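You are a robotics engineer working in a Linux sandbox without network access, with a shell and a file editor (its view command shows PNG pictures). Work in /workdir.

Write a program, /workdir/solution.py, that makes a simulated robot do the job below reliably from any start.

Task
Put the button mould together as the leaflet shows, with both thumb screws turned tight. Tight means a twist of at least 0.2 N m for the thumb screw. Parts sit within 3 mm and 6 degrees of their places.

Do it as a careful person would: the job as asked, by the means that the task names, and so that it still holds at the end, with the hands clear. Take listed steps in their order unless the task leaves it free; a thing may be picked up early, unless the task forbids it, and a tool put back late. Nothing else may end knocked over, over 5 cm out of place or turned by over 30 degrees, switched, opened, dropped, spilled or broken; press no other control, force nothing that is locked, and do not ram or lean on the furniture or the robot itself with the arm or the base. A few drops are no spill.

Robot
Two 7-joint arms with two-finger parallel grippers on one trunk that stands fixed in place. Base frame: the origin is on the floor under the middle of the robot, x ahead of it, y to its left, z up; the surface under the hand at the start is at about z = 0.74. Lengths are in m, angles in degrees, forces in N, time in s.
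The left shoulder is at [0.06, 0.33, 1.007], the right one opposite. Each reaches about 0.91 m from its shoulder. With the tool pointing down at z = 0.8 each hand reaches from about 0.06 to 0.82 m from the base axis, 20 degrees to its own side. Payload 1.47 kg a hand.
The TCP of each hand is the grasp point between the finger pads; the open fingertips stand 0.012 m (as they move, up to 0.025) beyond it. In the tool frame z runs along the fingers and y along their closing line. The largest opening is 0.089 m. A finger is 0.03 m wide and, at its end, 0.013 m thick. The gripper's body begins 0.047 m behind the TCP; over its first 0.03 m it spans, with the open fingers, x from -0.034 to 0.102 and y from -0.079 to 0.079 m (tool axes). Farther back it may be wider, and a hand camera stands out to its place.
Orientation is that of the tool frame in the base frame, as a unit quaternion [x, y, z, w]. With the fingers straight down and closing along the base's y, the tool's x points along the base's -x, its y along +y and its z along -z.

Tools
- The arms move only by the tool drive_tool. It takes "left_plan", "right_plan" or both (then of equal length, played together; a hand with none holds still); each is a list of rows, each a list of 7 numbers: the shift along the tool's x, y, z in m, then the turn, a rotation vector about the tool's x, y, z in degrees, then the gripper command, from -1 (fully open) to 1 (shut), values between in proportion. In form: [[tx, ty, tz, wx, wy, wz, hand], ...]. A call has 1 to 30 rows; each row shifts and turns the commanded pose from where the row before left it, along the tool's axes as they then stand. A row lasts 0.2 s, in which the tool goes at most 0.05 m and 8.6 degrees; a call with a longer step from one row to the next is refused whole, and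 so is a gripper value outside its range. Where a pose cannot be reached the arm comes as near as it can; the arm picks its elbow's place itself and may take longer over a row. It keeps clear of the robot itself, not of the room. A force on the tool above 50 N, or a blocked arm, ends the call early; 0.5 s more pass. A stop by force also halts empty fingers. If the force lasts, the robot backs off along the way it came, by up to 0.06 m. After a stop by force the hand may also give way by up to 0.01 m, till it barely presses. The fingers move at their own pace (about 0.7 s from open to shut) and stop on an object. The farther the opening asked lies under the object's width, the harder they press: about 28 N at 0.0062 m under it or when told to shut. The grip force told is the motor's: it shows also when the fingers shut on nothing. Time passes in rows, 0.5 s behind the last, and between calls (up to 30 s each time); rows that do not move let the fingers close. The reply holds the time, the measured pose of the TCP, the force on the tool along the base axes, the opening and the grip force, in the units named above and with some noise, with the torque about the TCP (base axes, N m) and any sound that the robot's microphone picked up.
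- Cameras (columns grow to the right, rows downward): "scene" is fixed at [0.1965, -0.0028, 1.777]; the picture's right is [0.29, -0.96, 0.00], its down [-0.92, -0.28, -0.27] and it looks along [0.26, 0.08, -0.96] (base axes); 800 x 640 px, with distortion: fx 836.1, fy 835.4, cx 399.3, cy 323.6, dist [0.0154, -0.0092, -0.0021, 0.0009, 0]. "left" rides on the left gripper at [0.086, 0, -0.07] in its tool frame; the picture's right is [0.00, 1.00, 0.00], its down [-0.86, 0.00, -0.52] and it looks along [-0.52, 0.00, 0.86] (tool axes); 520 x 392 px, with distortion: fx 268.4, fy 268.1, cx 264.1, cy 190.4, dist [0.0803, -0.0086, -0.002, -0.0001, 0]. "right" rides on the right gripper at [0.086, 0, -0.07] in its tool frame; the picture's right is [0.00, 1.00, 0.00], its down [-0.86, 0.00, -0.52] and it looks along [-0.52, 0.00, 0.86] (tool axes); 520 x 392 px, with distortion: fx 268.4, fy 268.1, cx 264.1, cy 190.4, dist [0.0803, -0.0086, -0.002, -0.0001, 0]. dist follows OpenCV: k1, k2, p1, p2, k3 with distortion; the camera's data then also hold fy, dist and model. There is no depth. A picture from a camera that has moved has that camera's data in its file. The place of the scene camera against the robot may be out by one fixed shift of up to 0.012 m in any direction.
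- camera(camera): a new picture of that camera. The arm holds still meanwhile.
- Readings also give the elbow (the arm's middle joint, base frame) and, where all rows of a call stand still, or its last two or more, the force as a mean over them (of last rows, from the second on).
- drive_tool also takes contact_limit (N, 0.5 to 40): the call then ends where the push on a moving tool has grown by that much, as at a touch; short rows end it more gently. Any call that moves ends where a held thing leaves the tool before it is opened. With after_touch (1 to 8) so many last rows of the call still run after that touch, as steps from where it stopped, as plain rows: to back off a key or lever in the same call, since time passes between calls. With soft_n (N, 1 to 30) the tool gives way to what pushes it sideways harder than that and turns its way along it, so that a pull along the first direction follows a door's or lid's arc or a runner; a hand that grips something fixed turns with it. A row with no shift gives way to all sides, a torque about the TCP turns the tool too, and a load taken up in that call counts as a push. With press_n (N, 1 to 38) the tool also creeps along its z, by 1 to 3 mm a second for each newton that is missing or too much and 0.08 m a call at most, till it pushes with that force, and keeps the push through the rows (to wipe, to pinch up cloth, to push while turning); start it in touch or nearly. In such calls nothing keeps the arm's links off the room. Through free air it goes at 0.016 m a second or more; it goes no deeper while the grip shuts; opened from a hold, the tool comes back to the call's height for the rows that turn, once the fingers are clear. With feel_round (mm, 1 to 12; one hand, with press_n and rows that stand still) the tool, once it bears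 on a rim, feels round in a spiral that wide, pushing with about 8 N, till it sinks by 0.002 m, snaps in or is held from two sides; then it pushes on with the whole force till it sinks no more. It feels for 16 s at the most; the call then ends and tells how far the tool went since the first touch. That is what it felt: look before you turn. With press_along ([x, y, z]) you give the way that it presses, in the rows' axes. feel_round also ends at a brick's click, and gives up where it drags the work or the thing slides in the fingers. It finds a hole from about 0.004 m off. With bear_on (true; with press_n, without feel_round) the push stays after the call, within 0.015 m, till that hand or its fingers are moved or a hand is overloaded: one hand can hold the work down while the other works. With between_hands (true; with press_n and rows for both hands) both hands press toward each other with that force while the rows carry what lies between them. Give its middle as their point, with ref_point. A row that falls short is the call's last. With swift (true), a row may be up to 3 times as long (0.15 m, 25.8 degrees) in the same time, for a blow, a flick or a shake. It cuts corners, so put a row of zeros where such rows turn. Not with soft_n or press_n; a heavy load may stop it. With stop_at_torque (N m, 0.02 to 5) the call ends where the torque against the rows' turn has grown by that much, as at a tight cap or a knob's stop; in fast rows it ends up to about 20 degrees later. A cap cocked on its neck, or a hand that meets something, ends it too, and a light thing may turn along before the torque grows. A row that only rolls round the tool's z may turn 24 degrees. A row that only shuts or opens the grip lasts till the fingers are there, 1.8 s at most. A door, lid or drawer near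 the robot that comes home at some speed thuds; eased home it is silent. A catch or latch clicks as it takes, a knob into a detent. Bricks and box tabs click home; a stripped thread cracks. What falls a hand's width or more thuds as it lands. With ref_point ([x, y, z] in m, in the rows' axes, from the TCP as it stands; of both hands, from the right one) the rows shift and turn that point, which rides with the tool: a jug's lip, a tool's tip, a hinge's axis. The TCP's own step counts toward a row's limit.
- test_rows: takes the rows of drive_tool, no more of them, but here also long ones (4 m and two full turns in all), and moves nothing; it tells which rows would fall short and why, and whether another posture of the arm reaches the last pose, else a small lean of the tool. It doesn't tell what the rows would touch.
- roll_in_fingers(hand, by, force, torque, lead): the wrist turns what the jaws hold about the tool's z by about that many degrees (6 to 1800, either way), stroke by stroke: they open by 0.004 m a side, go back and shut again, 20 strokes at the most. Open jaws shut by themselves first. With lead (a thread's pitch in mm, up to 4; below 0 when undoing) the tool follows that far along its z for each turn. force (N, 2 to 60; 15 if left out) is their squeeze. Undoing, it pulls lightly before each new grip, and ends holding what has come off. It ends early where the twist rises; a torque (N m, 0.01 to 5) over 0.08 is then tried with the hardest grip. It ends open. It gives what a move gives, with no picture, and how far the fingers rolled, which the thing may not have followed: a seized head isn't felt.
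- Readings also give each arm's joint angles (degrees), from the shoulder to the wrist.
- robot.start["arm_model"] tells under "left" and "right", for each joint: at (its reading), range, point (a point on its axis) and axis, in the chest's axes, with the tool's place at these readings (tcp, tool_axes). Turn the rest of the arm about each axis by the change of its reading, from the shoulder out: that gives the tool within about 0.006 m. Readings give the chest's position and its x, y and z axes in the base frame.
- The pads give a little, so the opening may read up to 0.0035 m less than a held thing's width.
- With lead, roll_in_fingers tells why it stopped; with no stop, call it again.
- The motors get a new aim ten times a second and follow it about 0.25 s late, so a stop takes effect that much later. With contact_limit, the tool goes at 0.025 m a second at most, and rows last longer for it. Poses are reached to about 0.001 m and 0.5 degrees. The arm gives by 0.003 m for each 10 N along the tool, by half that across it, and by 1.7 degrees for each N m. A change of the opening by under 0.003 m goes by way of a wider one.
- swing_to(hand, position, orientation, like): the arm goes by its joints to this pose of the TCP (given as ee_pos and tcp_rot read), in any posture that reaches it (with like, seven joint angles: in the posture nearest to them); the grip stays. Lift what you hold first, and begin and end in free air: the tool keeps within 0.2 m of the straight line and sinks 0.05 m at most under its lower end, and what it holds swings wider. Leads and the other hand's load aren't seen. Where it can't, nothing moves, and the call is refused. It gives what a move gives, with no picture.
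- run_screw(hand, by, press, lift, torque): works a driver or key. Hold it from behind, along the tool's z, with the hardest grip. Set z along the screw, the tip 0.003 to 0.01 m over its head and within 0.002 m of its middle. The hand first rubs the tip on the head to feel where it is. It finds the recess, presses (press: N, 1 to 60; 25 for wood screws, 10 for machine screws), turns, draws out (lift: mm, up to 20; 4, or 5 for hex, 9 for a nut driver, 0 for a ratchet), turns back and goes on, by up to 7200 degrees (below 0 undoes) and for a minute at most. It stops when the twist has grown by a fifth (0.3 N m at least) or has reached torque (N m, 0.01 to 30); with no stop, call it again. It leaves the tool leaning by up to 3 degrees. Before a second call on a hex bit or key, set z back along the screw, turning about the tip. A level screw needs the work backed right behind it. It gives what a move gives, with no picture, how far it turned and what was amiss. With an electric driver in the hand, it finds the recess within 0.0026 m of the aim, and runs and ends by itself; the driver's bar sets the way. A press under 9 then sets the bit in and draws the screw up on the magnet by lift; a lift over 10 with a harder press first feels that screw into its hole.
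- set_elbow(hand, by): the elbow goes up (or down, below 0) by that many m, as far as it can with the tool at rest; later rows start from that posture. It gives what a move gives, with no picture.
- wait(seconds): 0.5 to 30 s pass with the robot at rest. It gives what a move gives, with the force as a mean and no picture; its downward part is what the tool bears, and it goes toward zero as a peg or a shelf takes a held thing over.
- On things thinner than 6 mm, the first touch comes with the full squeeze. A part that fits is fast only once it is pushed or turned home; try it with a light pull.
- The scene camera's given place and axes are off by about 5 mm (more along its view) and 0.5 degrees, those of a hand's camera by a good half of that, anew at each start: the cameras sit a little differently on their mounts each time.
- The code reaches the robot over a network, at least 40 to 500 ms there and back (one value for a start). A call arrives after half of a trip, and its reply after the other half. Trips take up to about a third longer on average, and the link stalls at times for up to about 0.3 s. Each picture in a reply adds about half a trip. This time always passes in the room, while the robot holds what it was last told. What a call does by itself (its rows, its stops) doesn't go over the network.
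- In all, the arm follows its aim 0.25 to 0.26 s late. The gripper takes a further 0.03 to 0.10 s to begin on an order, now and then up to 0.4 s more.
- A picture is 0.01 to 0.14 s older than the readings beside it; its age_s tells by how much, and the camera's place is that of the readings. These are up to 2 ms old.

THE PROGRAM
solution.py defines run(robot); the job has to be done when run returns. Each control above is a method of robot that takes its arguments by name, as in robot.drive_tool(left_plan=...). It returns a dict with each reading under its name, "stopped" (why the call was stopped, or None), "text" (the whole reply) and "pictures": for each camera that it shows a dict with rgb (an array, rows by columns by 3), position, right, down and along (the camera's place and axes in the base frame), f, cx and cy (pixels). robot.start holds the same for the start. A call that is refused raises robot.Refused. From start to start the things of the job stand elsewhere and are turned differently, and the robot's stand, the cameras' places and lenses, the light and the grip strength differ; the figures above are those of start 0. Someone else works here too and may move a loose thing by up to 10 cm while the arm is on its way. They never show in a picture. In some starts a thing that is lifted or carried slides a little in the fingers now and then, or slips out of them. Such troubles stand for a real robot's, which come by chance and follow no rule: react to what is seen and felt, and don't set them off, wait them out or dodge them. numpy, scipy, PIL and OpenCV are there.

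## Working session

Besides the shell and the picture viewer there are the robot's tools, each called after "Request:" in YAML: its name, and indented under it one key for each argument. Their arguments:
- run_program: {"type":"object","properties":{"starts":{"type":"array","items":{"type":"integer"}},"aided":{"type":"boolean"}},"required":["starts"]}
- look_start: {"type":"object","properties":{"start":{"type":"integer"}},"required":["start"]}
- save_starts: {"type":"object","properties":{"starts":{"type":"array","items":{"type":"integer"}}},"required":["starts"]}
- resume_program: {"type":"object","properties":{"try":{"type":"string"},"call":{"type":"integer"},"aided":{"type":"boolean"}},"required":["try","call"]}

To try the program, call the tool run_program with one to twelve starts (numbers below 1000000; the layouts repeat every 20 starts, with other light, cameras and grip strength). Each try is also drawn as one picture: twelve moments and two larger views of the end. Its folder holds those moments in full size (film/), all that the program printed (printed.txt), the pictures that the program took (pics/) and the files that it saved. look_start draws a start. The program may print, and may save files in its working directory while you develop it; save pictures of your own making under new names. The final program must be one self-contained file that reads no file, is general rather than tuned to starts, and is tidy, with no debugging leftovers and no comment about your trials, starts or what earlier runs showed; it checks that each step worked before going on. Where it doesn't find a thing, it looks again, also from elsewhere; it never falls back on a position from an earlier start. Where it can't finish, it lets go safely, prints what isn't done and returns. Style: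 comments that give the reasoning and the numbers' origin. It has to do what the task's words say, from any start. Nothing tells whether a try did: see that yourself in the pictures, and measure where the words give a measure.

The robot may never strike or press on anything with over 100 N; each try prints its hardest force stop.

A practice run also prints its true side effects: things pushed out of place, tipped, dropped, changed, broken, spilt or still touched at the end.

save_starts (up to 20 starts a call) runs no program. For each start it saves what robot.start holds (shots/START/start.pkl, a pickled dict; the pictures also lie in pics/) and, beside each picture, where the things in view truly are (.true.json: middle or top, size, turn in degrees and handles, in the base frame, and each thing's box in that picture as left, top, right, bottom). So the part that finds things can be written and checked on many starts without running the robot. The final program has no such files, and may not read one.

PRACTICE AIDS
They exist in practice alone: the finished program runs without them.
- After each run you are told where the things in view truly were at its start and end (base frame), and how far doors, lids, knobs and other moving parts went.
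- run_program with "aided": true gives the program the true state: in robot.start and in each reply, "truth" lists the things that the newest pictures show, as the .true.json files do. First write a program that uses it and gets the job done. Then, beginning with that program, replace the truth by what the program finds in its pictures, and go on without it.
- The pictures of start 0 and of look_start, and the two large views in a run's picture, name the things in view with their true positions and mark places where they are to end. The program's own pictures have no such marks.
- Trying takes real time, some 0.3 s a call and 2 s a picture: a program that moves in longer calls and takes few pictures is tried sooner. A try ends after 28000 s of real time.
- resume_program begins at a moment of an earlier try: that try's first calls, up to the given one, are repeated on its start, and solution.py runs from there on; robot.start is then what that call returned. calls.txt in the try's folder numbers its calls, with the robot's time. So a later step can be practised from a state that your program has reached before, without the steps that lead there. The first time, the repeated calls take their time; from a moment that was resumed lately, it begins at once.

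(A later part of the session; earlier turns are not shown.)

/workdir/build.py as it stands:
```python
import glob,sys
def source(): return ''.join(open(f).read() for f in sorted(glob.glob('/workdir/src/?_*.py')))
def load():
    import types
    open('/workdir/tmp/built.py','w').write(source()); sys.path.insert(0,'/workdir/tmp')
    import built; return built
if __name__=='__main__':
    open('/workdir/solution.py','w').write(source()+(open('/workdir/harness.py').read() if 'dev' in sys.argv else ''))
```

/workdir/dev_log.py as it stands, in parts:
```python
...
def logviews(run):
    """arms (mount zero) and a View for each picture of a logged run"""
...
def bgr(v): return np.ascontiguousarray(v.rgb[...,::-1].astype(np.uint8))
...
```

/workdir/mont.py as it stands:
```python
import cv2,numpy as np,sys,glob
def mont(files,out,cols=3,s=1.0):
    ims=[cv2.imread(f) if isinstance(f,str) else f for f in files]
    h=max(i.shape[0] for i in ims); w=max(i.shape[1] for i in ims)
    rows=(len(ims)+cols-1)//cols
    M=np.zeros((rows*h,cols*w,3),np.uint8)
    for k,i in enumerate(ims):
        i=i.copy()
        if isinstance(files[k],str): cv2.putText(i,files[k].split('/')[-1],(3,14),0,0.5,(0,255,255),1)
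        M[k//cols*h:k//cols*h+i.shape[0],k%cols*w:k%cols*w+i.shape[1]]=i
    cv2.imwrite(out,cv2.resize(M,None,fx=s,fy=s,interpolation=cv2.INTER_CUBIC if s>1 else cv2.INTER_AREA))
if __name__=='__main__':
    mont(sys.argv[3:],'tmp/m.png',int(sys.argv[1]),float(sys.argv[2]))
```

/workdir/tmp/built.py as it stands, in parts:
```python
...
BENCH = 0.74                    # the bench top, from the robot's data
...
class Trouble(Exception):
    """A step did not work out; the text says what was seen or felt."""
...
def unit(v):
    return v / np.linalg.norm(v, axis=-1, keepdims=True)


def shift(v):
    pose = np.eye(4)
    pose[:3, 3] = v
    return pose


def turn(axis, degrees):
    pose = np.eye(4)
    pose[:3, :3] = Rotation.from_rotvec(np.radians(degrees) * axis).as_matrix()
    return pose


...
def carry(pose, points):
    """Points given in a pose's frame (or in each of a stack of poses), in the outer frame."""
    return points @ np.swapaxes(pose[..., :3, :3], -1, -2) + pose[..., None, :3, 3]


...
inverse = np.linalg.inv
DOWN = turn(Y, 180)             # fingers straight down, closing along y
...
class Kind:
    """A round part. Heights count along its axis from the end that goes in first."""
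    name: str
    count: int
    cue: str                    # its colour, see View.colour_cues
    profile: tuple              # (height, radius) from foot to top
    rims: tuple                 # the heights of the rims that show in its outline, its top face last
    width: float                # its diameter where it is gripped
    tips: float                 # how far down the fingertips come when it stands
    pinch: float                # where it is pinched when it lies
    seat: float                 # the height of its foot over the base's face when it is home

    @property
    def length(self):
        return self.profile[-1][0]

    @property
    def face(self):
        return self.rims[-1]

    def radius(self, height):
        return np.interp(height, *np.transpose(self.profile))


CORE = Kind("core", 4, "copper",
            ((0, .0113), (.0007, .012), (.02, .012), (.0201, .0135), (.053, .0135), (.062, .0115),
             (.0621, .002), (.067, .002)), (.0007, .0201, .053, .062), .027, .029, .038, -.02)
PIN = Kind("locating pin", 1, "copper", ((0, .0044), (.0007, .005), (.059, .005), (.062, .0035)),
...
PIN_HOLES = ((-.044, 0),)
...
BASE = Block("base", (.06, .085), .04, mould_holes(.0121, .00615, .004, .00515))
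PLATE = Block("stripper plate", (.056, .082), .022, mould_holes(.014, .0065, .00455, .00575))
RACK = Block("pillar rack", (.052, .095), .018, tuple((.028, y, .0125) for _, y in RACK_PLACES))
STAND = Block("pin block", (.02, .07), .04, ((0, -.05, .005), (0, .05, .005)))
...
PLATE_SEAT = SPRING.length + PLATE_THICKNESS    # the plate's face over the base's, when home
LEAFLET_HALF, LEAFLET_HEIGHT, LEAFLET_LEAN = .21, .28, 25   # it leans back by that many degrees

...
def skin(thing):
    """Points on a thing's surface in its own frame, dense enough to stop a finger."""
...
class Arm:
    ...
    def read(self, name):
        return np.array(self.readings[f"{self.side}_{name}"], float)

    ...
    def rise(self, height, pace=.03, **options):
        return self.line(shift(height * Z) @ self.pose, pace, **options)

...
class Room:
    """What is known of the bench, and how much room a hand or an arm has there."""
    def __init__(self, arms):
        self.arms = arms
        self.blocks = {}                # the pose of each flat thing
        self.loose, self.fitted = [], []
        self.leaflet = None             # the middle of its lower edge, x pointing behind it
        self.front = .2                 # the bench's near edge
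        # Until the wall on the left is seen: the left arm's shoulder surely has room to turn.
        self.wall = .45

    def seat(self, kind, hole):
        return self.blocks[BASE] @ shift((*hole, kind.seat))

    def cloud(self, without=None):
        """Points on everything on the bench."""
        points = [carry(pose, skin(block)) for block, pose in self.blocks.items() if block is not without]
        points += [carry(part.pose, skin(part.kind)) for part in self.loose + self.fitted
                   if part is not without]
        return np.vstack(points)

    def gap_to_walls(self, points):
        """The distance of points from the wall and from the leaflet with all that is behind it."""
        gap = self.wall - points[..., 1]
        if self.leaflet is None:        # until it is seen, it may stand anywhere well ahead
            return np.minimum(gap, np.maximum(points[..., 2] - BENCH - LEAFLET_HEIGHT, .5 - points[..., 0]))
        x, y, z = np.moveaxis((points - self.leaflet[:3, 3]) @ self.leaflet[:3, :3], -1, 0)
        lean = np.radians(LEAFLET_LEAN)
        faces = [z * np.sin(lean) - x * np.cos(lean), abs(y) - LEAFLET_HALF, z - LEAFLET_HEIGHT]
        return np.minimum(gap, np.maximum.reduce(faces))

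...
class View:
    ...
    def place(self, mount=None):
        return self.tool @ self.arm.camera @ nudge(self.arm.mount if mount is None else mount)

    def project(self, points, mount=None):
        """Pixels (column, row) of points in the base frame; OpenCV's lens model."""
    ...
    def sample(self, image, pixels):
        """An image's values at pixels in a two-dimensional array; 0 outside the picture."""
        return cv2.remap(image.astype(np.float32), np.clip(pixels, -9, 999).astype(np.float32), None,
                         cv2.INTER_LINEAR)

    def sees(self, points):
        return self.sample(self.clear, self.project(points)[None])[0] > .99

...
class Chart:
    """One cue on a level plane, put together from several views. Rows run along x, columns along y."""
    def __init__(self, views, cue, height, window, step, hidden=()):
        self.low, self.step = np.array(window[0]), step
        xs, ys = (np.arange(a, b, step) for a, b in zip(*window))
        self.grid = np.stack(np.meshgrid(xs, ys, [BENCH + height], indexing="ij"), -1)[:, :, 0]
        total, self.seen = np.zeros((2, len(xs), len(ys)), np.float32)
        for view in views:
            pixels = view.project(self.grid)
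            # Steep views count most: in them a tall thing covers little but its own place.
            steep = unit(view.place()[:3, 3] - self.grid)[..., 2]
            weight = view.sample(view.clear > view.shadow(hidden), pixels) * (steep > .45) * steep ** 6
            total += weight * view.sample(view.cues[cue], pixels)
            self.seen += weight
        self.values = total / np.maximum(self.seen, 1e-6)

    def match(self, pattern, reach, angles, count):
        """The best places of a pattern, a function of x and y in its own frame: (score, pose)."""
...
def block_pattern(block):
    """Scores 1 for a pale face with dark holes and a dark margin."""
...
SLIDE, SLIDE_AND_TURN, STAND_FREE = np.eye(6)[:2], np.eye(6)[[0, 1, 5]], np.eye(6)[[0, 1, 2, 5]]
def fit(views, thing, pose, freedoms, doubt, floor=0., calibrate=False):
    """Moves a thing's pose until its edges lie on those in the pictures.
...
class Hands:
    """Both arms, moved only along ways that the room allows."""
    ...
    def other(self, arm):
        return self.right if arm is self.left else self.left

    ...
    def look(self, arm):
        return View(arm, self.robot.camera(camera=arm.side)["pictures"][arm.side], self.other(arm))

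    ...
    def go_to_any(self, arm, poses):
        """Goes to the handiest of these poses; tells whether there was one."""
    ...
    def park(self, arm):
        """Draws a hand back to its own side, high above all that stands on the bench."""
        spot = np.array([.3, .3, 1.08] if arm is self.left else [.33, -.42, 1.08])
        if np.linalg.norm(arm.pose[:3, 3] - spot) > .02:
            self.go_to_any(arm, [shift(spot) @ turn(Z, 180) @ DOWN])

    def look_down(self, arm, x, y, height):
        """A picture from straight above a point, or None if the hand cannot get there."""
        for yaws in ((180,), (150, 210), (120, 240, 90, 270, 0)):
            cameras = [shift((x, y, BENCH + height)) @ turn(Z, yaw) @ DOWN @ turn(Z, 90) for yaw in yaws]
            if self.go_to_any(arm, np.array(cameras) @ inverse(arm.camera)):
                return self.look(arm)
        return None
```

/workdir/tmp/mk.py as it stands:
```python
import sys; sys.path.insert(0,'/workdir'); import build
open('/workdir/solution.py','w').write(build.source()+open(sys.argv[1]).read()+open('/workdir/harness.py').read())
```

View /workdir/tmp/m.png

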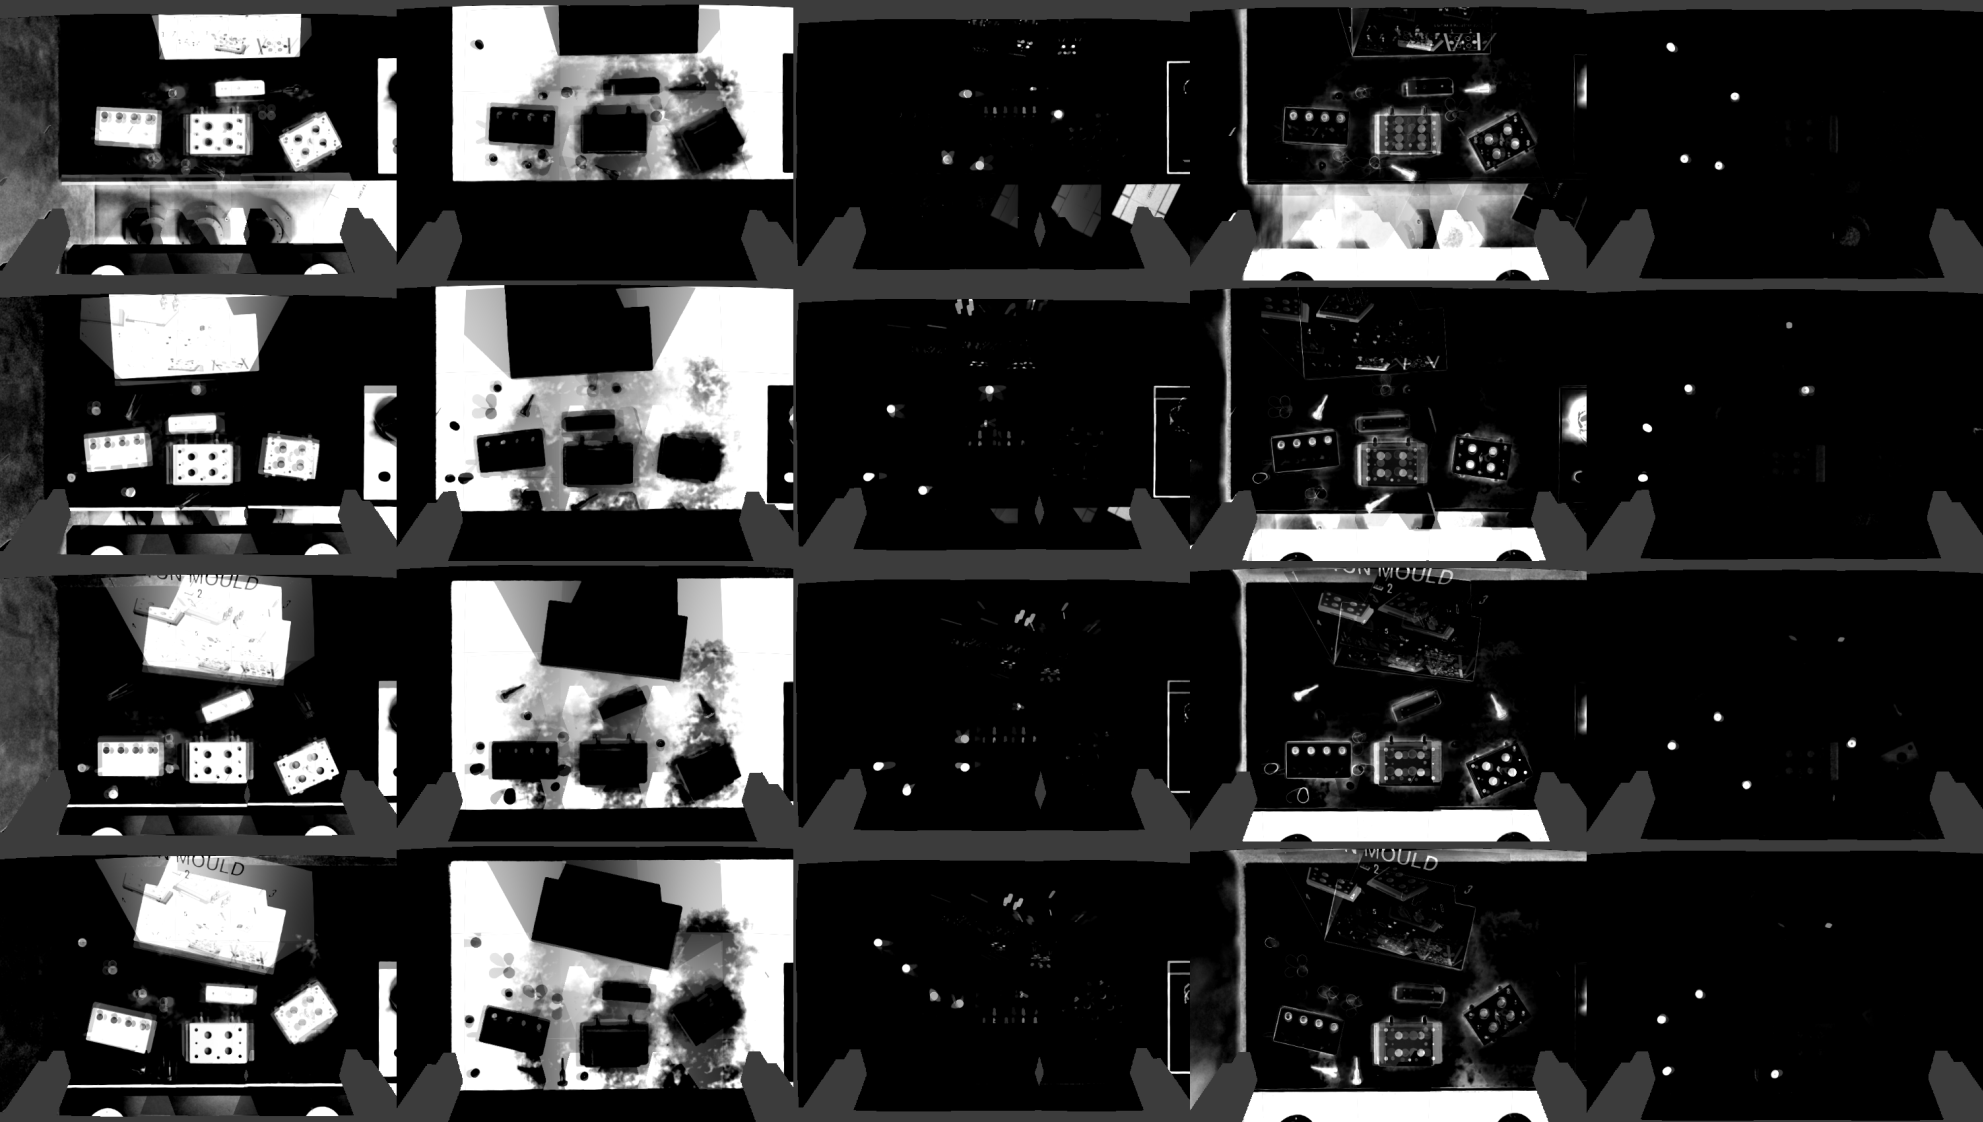

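```bash
cd /workdir && python3 - <<'E'
from dev_log import *
from mont import mont
import cv2
ims=[]
for r in ('011_start1','011_start2','011_start11','011_start17'):
    arms,V=logviews(r); ims+=[bgr(V[4])]
import glob
for r in ('011_start1','011_start2','011_start11','011_start17'):
    f=sorted(glob.glob(f'runs/{r}/film/*'))[3]; ims.append(cv2.resize(cv2.imread(f),(520,392)))
mont(ims,'tmp/m.png',4,.95)
E
ls runs/011_start1/film
```

```text
00_0s.png
01_0s.png
02_6s.png
03_6s.png
04_13s.png
05_13s.png
06_19s.png
07_19s.png
08_26s.png
09_26s.png
10_27s.png
11_27s.png
```

View /workdir/tmp/m.png

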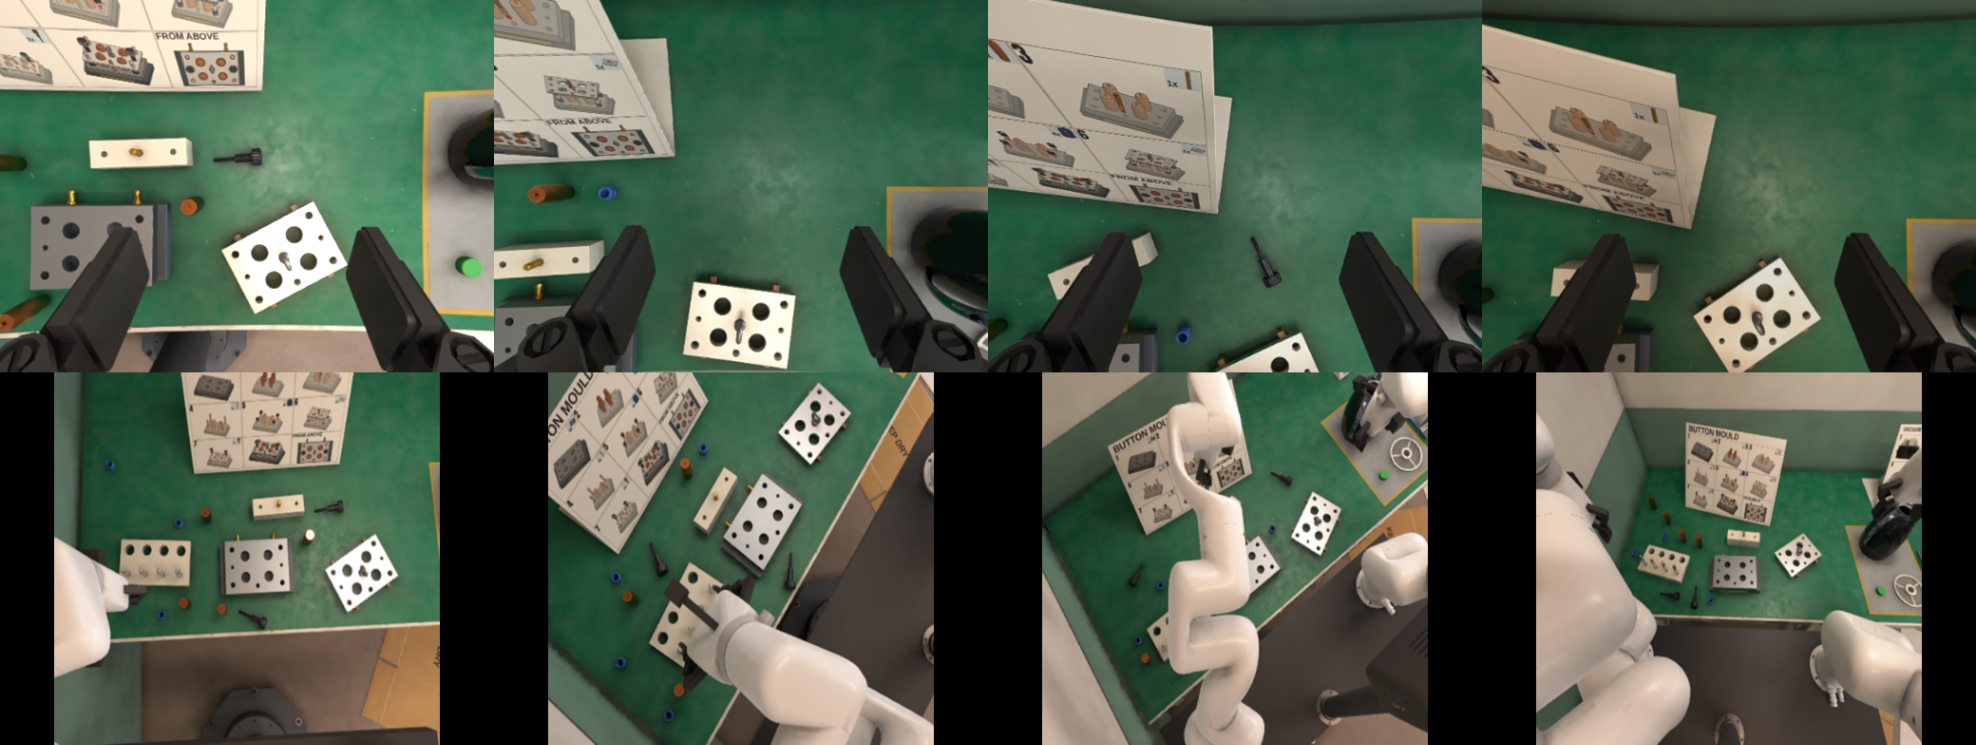

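```bash
cd /workdir && python3 - <<'E'
s=open('src/d_room.py').read()
s=s.replace('''        self.wall = .45
''','''        self.wall = .45
        self.neighbour = -.45           # where the next workplace begins on the right
''')
s=s.replace('''        """The distance of points from the wall and from the leaflet with all that is behind it."""
        gap = self.wall - points[..., 1]
        if self.leaflet is None:        # until it is seen, it may stand anywhere well ahead
            return np.minimum(gap, np.maximum(points[..., 2] - BENCH - LEAFLET_HEIGHT, .5 - points[..., 0]))
''','''        """The distance of points from the wall, the next workplace and the leaflet with all behind it."""
        over = points[..., 2] - BENCH - LEAFLET_HEIGHT          # nothing on the bench is taller
        gap = np.minimum(self.wall - points[..., 1], np.maximum(over, points[..., 1] - self.neighbour))
        if self.leaflet is None:        # until it is seen, it may stand anywhere well ahead
            return np.minimum(gap, np.maximum(over, .5 - points[..., 0]))
''')
s=s.replace("abs(y) - LEAFLET_HALF, z - LEAFLET_HEIGHT]","abs(y) - LEAFLET_HALF, over]")
open('src/d_room.py','w').write(s)
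s=open('src/f_view.py').read()
s=s.replace('''        total, self.seen = np.zeros((2, len(xs), len(ys)), np.float32)
''','''        total, seen, self.most = np.zeros((3, len(xs), len(ys)), np.float32)
''')
s=s.replace('''            total += weight * view.sample(view.cues[cue], pixels)
            self.seen += weight
        self.values = total / np.maximum(self.seen, 1e-6)
''','''            values = view.sample(view.cues[cue], pixels)
            total += weight * values
            seen += weight
            self.most = np.maximum(self.most, values * (weight > 0))
        self.values = total / np.maximum(seen, 1e-6)
''')
s=s.replace("        self.low, self.step = np.array(window[0]), step\n","        self.step = step\n")
open('src/f_view.py','w').write(s)
E
cat > src/g_find.py <<'E'


# ---------------------------------------------------------------- finding the things

REACHABLE = ((.1, -.62), (.98, .68))    # the corners of what both hands can reach


def steepest(views, point, count=3):
    """The views that show a point most nearly from above."""
    showing = [view for view in views if view.sees(point[None])[0]]
    return sorted(showing, key=lambda view: -unit(view.place()[:3, 3] - point)[2])[:count]


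def brightness(views, points):
    return np.mean([view.sample(view.rgb[..., 0], view.project(points)[None])[0] for view in views], 0)


def find_limits(room, views):
    """The bench's edge, the wall and the next workplace are where the green mat ends."""
    chart = Chart(views, "mat", 0, REACHABLE, .003)
    mat, xs, ys = chart.most > .5, chart.grid[:, 0, 0], chart.grid[0, :, 1]
    rows = mat.mean(1) > .2
    if not rows.any():
        raise Trouble("the bench is not to be seen")
    room.front = xs[rows].min()
    columns = mat[(xs > room.front + .03) & (xs < room.front + .35)].mean(0) > .6
    room.neighbour, room.wall = ys[columns].min(), ys[columns].max()
    chart = Chart(views, "pale", 0, room.window, .004)
    (score, pose), = chart.match(leaflet_pattern, LEAFLET_HALF + .05, range(-40, 41), 1)
    if score < .6:
        raise Trouble("the leaflet is not to be seen")
    room.leaflet = pose


def measure_block(views, block, pose, doubt):
    """A block's exact pose. The mould's ends differ only by the pin's hole, which shows dark."""
    views = steepest(views, pose[:3, 3])
    if not views:
        return pose, 0.
    if block in (BASE, PLATE):
        pose, _ = fit(views, block, pose, SLIDE_AND_TURN, doubt)
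        (x, y), = PIN_HOLES
        hole, opposite = brightness(views, carry(pose, np.array([(x, y, 0), (-x, -y, 0)])))
        pose, doubt = pose @ turn(Z, 180 * (hole > opposite)), .002
    return fit(views, block, pose, SLIDE_AND_TURN, doubt)


def block_guesses(room, views, block):
    chart = Chart(views, "pale", block.top, room.window, .002, room.shapes(without=block, parts=False))
    angles = range(0, 360 if block is RACK else 180, 4)
    return chart.match(block_pattern(block), np.hypot(*block.half) + .012, angles, 3)
E
python3 - <<'E'
s=open('/workdir/src/d_room.py').read()
s=s.replace('''    def cloud(self, without=None):''','''    @property
    def window(self):
        """The corners of the part of the bench where the job's things can be."""
        return (self.front, self.neighbour), (self.front + .6, self.wall)

    def shapes(self, without=None, parts=True):
        """The leaflet, the blocks and the fitted parts as convex clouds of points."""
        back = LEAFLET_HEIGHT * np.tan(np.radians(LEAFLET_LEAN))
        section = ((0, 0), (back, LEAFLET_HEIGHT), (back + .05, 0))
        shapes = [carry(self.leaflet, np.array([(x, side * LEAFLET_HALF, z)
                                                for (x, z), side in product(section, (-1, 1))]))]
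        shapes += [carry(pose, skin(block)) for block, pose in self.blocks.items() if block is not without]
        return shapes + [carry(part.pose, skin(part.kind)) for part in self.fitted if parts]

    def cloud(self, without=None):''')
open('/workdir/src/d_room.py','w').write(s)
E
cat > tmp/t7.py <<'E'
import sys; sys.path.insert(0,'/workdir')
from dev_log import *
from built import *
from mont import mont
import time
np.set_printoptions(precision=2,suppress=True,linewidth=200)
def P(p): return f"({p[0,3]*1000:.1f},{p[1,3]*1000:.1f},{np.degrees(np.arctan2(p[1,0],p[0,0])):.1f})"
ims=[]
for r in ('011_start1','011_start2','011_start11','011_start17'):
    arms,V=logviews(r); room=Room(list(arms.values())); t=time.time()
    find_limits(room,V); print(r,room.front,room.neighbour,room.wall,P(room.leaflet),time.time()-t)
    for sc,p in block_guesses(room,V,BASE):
        out=[]
        for b in (BASE,PLATE):
            q=p.copy(); q[2,3]=BENCH+b.top
            q,s=measure_block(V,b,q,.008); 
            v=steepest(V,q[:3,3],1); q1,s1=fit(v,b,q,np.eye(6)[[0,1,2,5]],.004)
            out.append(f"{b.name} {P(q)} {s:.2f} single {s1:.2f} z {q1[2,3]:.3f}")
        print('  ',round(sc,2),out)
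    for v in (V[2],V[4]):
        im=bgr(v); L=room.shapes()[0]; uv=v.project(L)
        for i,j in ((0,1),(0,2),(1,3),(2,3),(2,4),(3,5),(4,5)): 
            pts=v.project(np.linspace(L[i],L[j],30)); cv2.polylines(im,[pts.round().astype(np.int32)],False,(0,0,255))
        ims.append(im)
mont(ims,'tmp/m.png',4,.95)
E
python3 tmp/t7.py
```

```text
011_start1 0.40000000000000024 -0.5179999999999999 0.48100000000000087 (784.0,-50.0,0.0) 1.179419755935669
   0.58 ['base (544.1,-11.6,0.2) 0.43 single 1.00 z 0.785', 'stripper plate (544.2,-6.5,-180.0) 0.14 single 0.22 z 0.780']
   0.51 ['base (521.9,-289.4,27.8) 0.23 single 0.69 z 0.761', 'stripper plate (520.1,-293.0,28.1) 0.64 single 0.92 z 0.766']
   0.32 ['base (541.3,51.2,-1.4) 0.21 single 0.34 z 0.785', 'stripper plate (544.0,49.8,0.0) 0.12 single 0.14 z 0.774']
011_start2 0.2530000000000001 -0.46999999999999986 0.532000000000001 (665.0,94.0,3.0) 0.9533119201660156
   0.62 ['base (390.5,39.8,0.1) 0.91 single 1.00 z 0.782', 'stripper plate (390.7,34.9,-0.2) 0.12 single 0.34 z 0.784']
   0.43 ['base (412.8,-232.8,-7.1) 0.15 single 0.50 z 0.758', 'stripper plate (412.0,-232.3,-7.8) 0.76 single 1.00 z 0.758']
   0.34 ['base (390.5,102.0,0.1) 0.31 single 0.31 z 0.782', 'stripper plate (384.2,99.9,0.0) 0.09 single 0.13 z 0.764']
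011_start11 0.1990000000000001 -0.5209999999999999 0.48100000000000087 (607.0,3.0,-7.0) 0.8846619129180908
   0.67 ['base (337.8,-10.0,0.2) 0.70 single 1.00 z 0.783', 'stripper plate (336.6,-9.3,0.1) 0.13 single 0.30 z 0.777']
   0.55 ['base (322.6,-282.5,24.3) 0.26 single 0.42 z 0.765', 'stripper plate (319.7,-284.9,24.2) 0.70 single 1.00 z 0.765']
   0.35 ['base (337.6,51.8,0.3) 0.28 single 0.34 z 0.783', 'stripper plate (342.6,56.8,0.6) 0.07 single 0.19 z 0.782']
011_start17 0.1990000000000001 -0.5209999999999999 0.484000000000001 (603.0,35.0,-12.0) 0.8242831230163574
   0.66 ['base (338.4,-10.4,0.3) 0.99 single 0.99 z 0.783', 'stripper plate (337.0,-9.1,-0.4) 0.13 single 0.34 z 0.777']
   0.38 ['base (425.3,-276.4,33.5) 0.23 single 0.48 z 0.764', 'stripper plate (426.1,-278.3,33.7) 0.99 single 1.00 z 0.765']
   0.34 ['base (338.2,51.7,0.3) 0.35 single 0.35 z 0.783', 'stripper plate (337.7,54.6,-2.5) 0.09 single 0.19 z 0.775']
```

View /workdir/tmp/m.png

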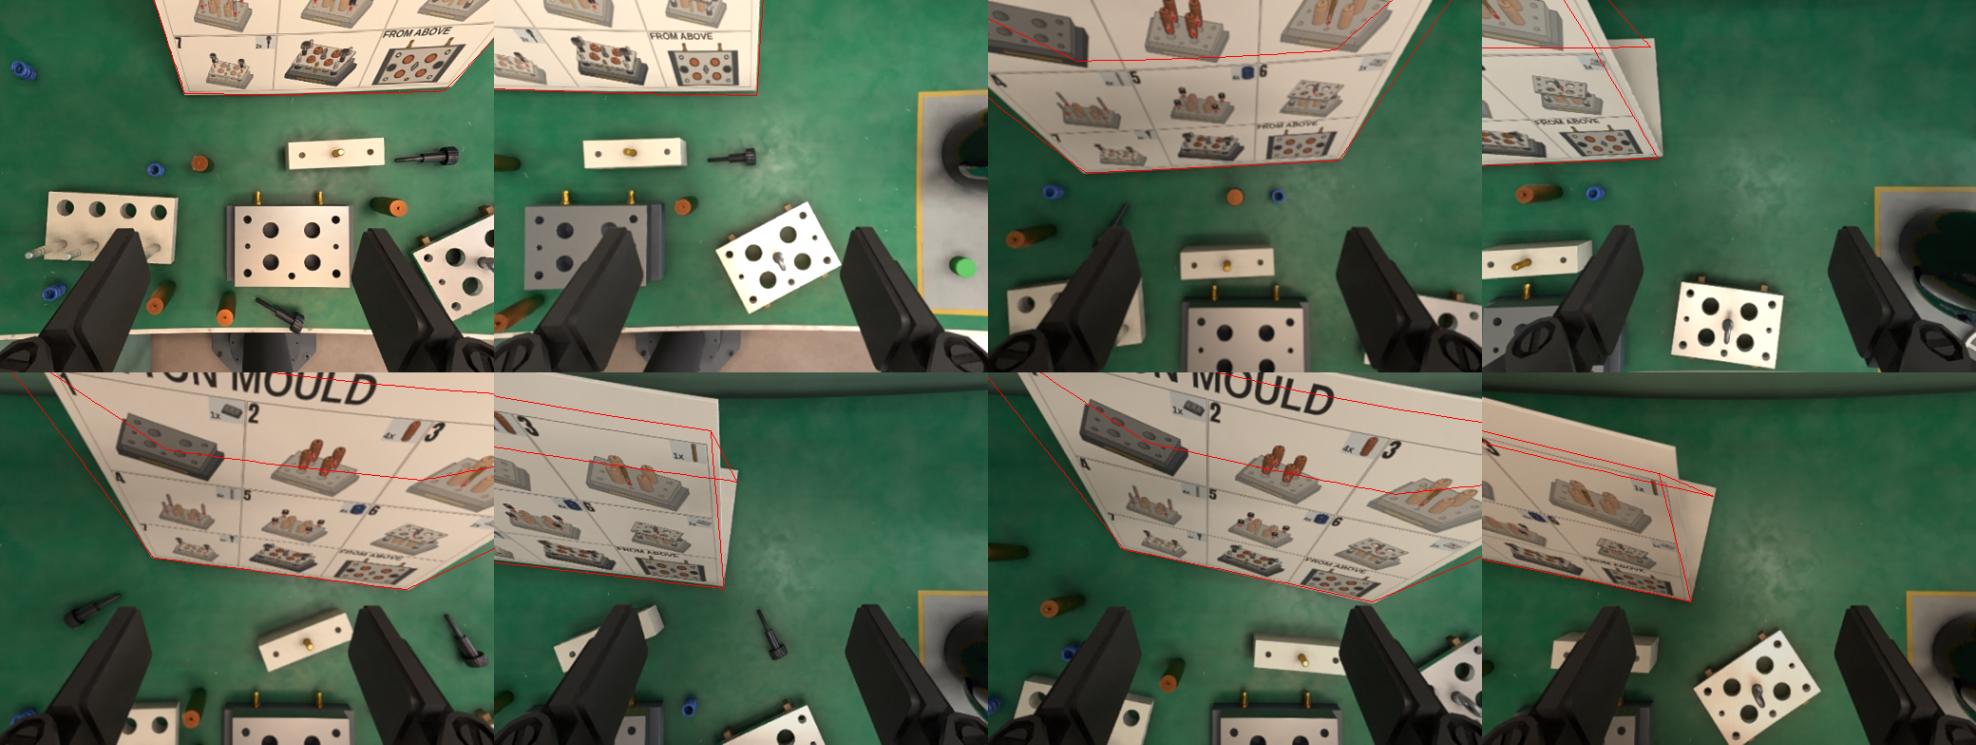

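```bash
cd /workdir && cat > tmp/t8.py <<'E'
import sys; sys.path.insert(0,'/workdir')
from dev_log import *
from built import *
for r,px in (('011_start11',(718/.95-520,398/.95-392)),('011_start17',(1675/.95-1560,446/.95-392))):
    arms,V=logviews(r); room=Room(list(arms.values())); find_limits(room,V); v=V[4]
    f=least_squares(lambda x: v.project(carry(room.leaflet,np.array([[x[0],-.212,x[1]]])))[0]-px,[.15,.27]).x
    print(f,np.degrees(np.arctan2(*f)),np.hypot(*f))
E
python3 tmp/t8.py
```

```text
[0.14975203 0.27802956] 28.307753667222993 0.3157944048214226
[0.1527804  0.26532032] 29.9347895154408 0.3061645377923668
```

```bash
cd /workdir && python3 - <<'E'
s=open('src/b_things.py').read()
s=s.replace("= .21, .28, 25 ","= .215, .28, 28")
open('src/b_things.py','w').write(s)
s=open('src/d_room.py').read()
s=s.replace("section = ((0, 0), (back, LEAFLET_HEIGHT), (back + .05, 0))","section = ((0, 0), (back, LEAFLET_HEIGHT), (back + .05, LEAFLET_HEIGHT), (back + .05, 0))")
s=s.replace('''    def cloud(self, without=None):''','''    def block_at(self, point, margin=0.):
        """The block that lies under or over a point, if one does."""
        return next((block for block, pose in self.blocks.items()
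                     if (abs(carry(inverse(pose), point[None])[0, :2]) < np.add(block.half, margin)).all()), None)

    def floor_at(self, point):
        block = self.block_at(point)
        return self.blocks[block][2, 3] if block else BENCH

    def cloud(self, without=None):''')
open('src/d_room.py','w').write(s)
s=open('src/g_find.py').read()
s=s[:s.index('def measure_block')]+'''def find_block(room, views, block):
    """Puts a block into the room, if the views show it."""
    room.blocks.pop(block, None)
    chart = Chart(views, "pale", block.top, room.window, .002, room.shapes(parts=False))
    best, most = None, .6
    for _, guess in chart.match(block_pattern(block), np.hypot(*block.half) + .012,
                                range(0, 360 if block is RACK else 180, 4), 3):
        above = steepest(views, guess[:3, 3], 1)
        if above and not room.block_at(guess[:3, 3]):
            # With its height left free, the fit forgives a camera that is not yet calibrated.
            pose, score = fit(above, block, guess, STAND_FREE, .008)
            if score > most and abs(pose[2, 3] - guess[2, 3]) < .012:
                best, most = shift((guess[2, 3] - pose[2, 3]) * Z) @ pose, score
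    if best is None:
        return
    above = steepest(views, best[:3, 3], 2)
    if block in (BASE, PLATE):          # their ends differ only by the pin's hole, which shows dark
        (x, y), = PIN_HOLES
        hole, opposite = brightness(above[:1], carry(best, np.array([(x, y, 0), (-x, -y, 0)])))
        best = best @ turn(Z, 180 * (hole > opposite))
    room.blocks[block], _ = fit(above, block, best, SLIDE_AND_TURN, .003)
'''
open('src/g_find.py','w').write(s)
E
cat > tmp/probe_survey.py <<'E'

def run(robot):
    H = Hands(robot); room = H.room; views = []
    for arm in H.arms:
        if arm.pose[2, 3] < 1.05: arm.rise(1.06 - arm.pose[2, 3])
    H.park(H.right)
    for x, y in ((.38, .3), (.64, .3), (.64, .05), (.38, .05)):
        views.append(H.look_down(H.left, x, y, .43))
    H.park(H.left)
    for x, y in ((.64, -.24), (.38, -.24)):
        views.append(H.look_down(H.right, x, y, .43))
    find_limits(room, views)
    find_block(room, views, BASE)
    for arm in (H.right, H.left):
        H.park(H.other(arm)); close = []
        base = room.blocks[BASE]
        for yaw in (90, 180, 270):
            if any(H.go_to_any(arm, [shift((*base[:2, 3], BENCH + .15)) @ turn(Z, yaw + d) @ DOWN]) for d in (0, 20, -20, 40, -40)):
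                close.append(H.look(arm))
        pose, score = fit(close + [v for v in views if v.arm is arm], BASE, base, SLIDE_AND_TURN, .008, calibrate=True)
        print(arm.side, len(close), pose[:2, 3] * 1000, np.degrees(pose[1, 0]).round(2), round(score, 2), arm.mount * 1000)
E
python3 tmp/mk.py tmp/probe_survey.py; cat > tmp/t9.py <<'E'
import sys; sys.path.insert(0,'/workdir')
from dev_log import *
from built import *
import time
def P(p): return f"({p[0,3]*1000:.1f},{p[1,3]*1000:.1f},{np.degrees(np.arctan2(p[1,0],p[0,0])):.1f})"
for r in ('011_start1','011_start2','011_start11','011_start17'):
    arms,V=logviews(r); room=Room(list(arms.values())); t=time.time()
    find_limits(room,V)
    for b in (BASE,PLATE,RACK,STAND): find_block(room,V,b)
    print(r,{b.name:P(p) for b,p in room.blocks.items()},time.time()-t)
E
python3 tmp/t9.py
```

```text
011_start1 {'base': '(540.1,-11.8,0.2)', 'stripper plate': '(520.1,-293.0,28.1)', 'pillar rack': '(566.2,267.2,-3.2)', 'pin block': '(681.4,-77.9,2.6)'} 10.65920114517212
011_start2 {'base': '(390.6,40.3,0.1)', 'stripper plate': '(412.1,-232.5,-7.7)', 'pillar rack': '(430.2,300.8,5.9)', 'pin block': '(515.8,67.8,2.8)'} 10.437651872634888
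011_start11 {'base': '(337.7,-9.8,0.3)', 'stripper plate': '(319.7,-284.9,24.2)', 'pillar rack': '(346.9,260.7,0.3)', 'pin block': '(507.3,-35.1,21.7)'} 10.291278839111328
011_start17 {'base': '(338.3,-10.4,0.2)', 'stripper plate': '(426.3,-278.4,33.7)', 'pillar rack': '(376.5,290.5,-13.0)', 'pin block': '(485.7,-44.8,-4.3)'} 10.488013505935669
```

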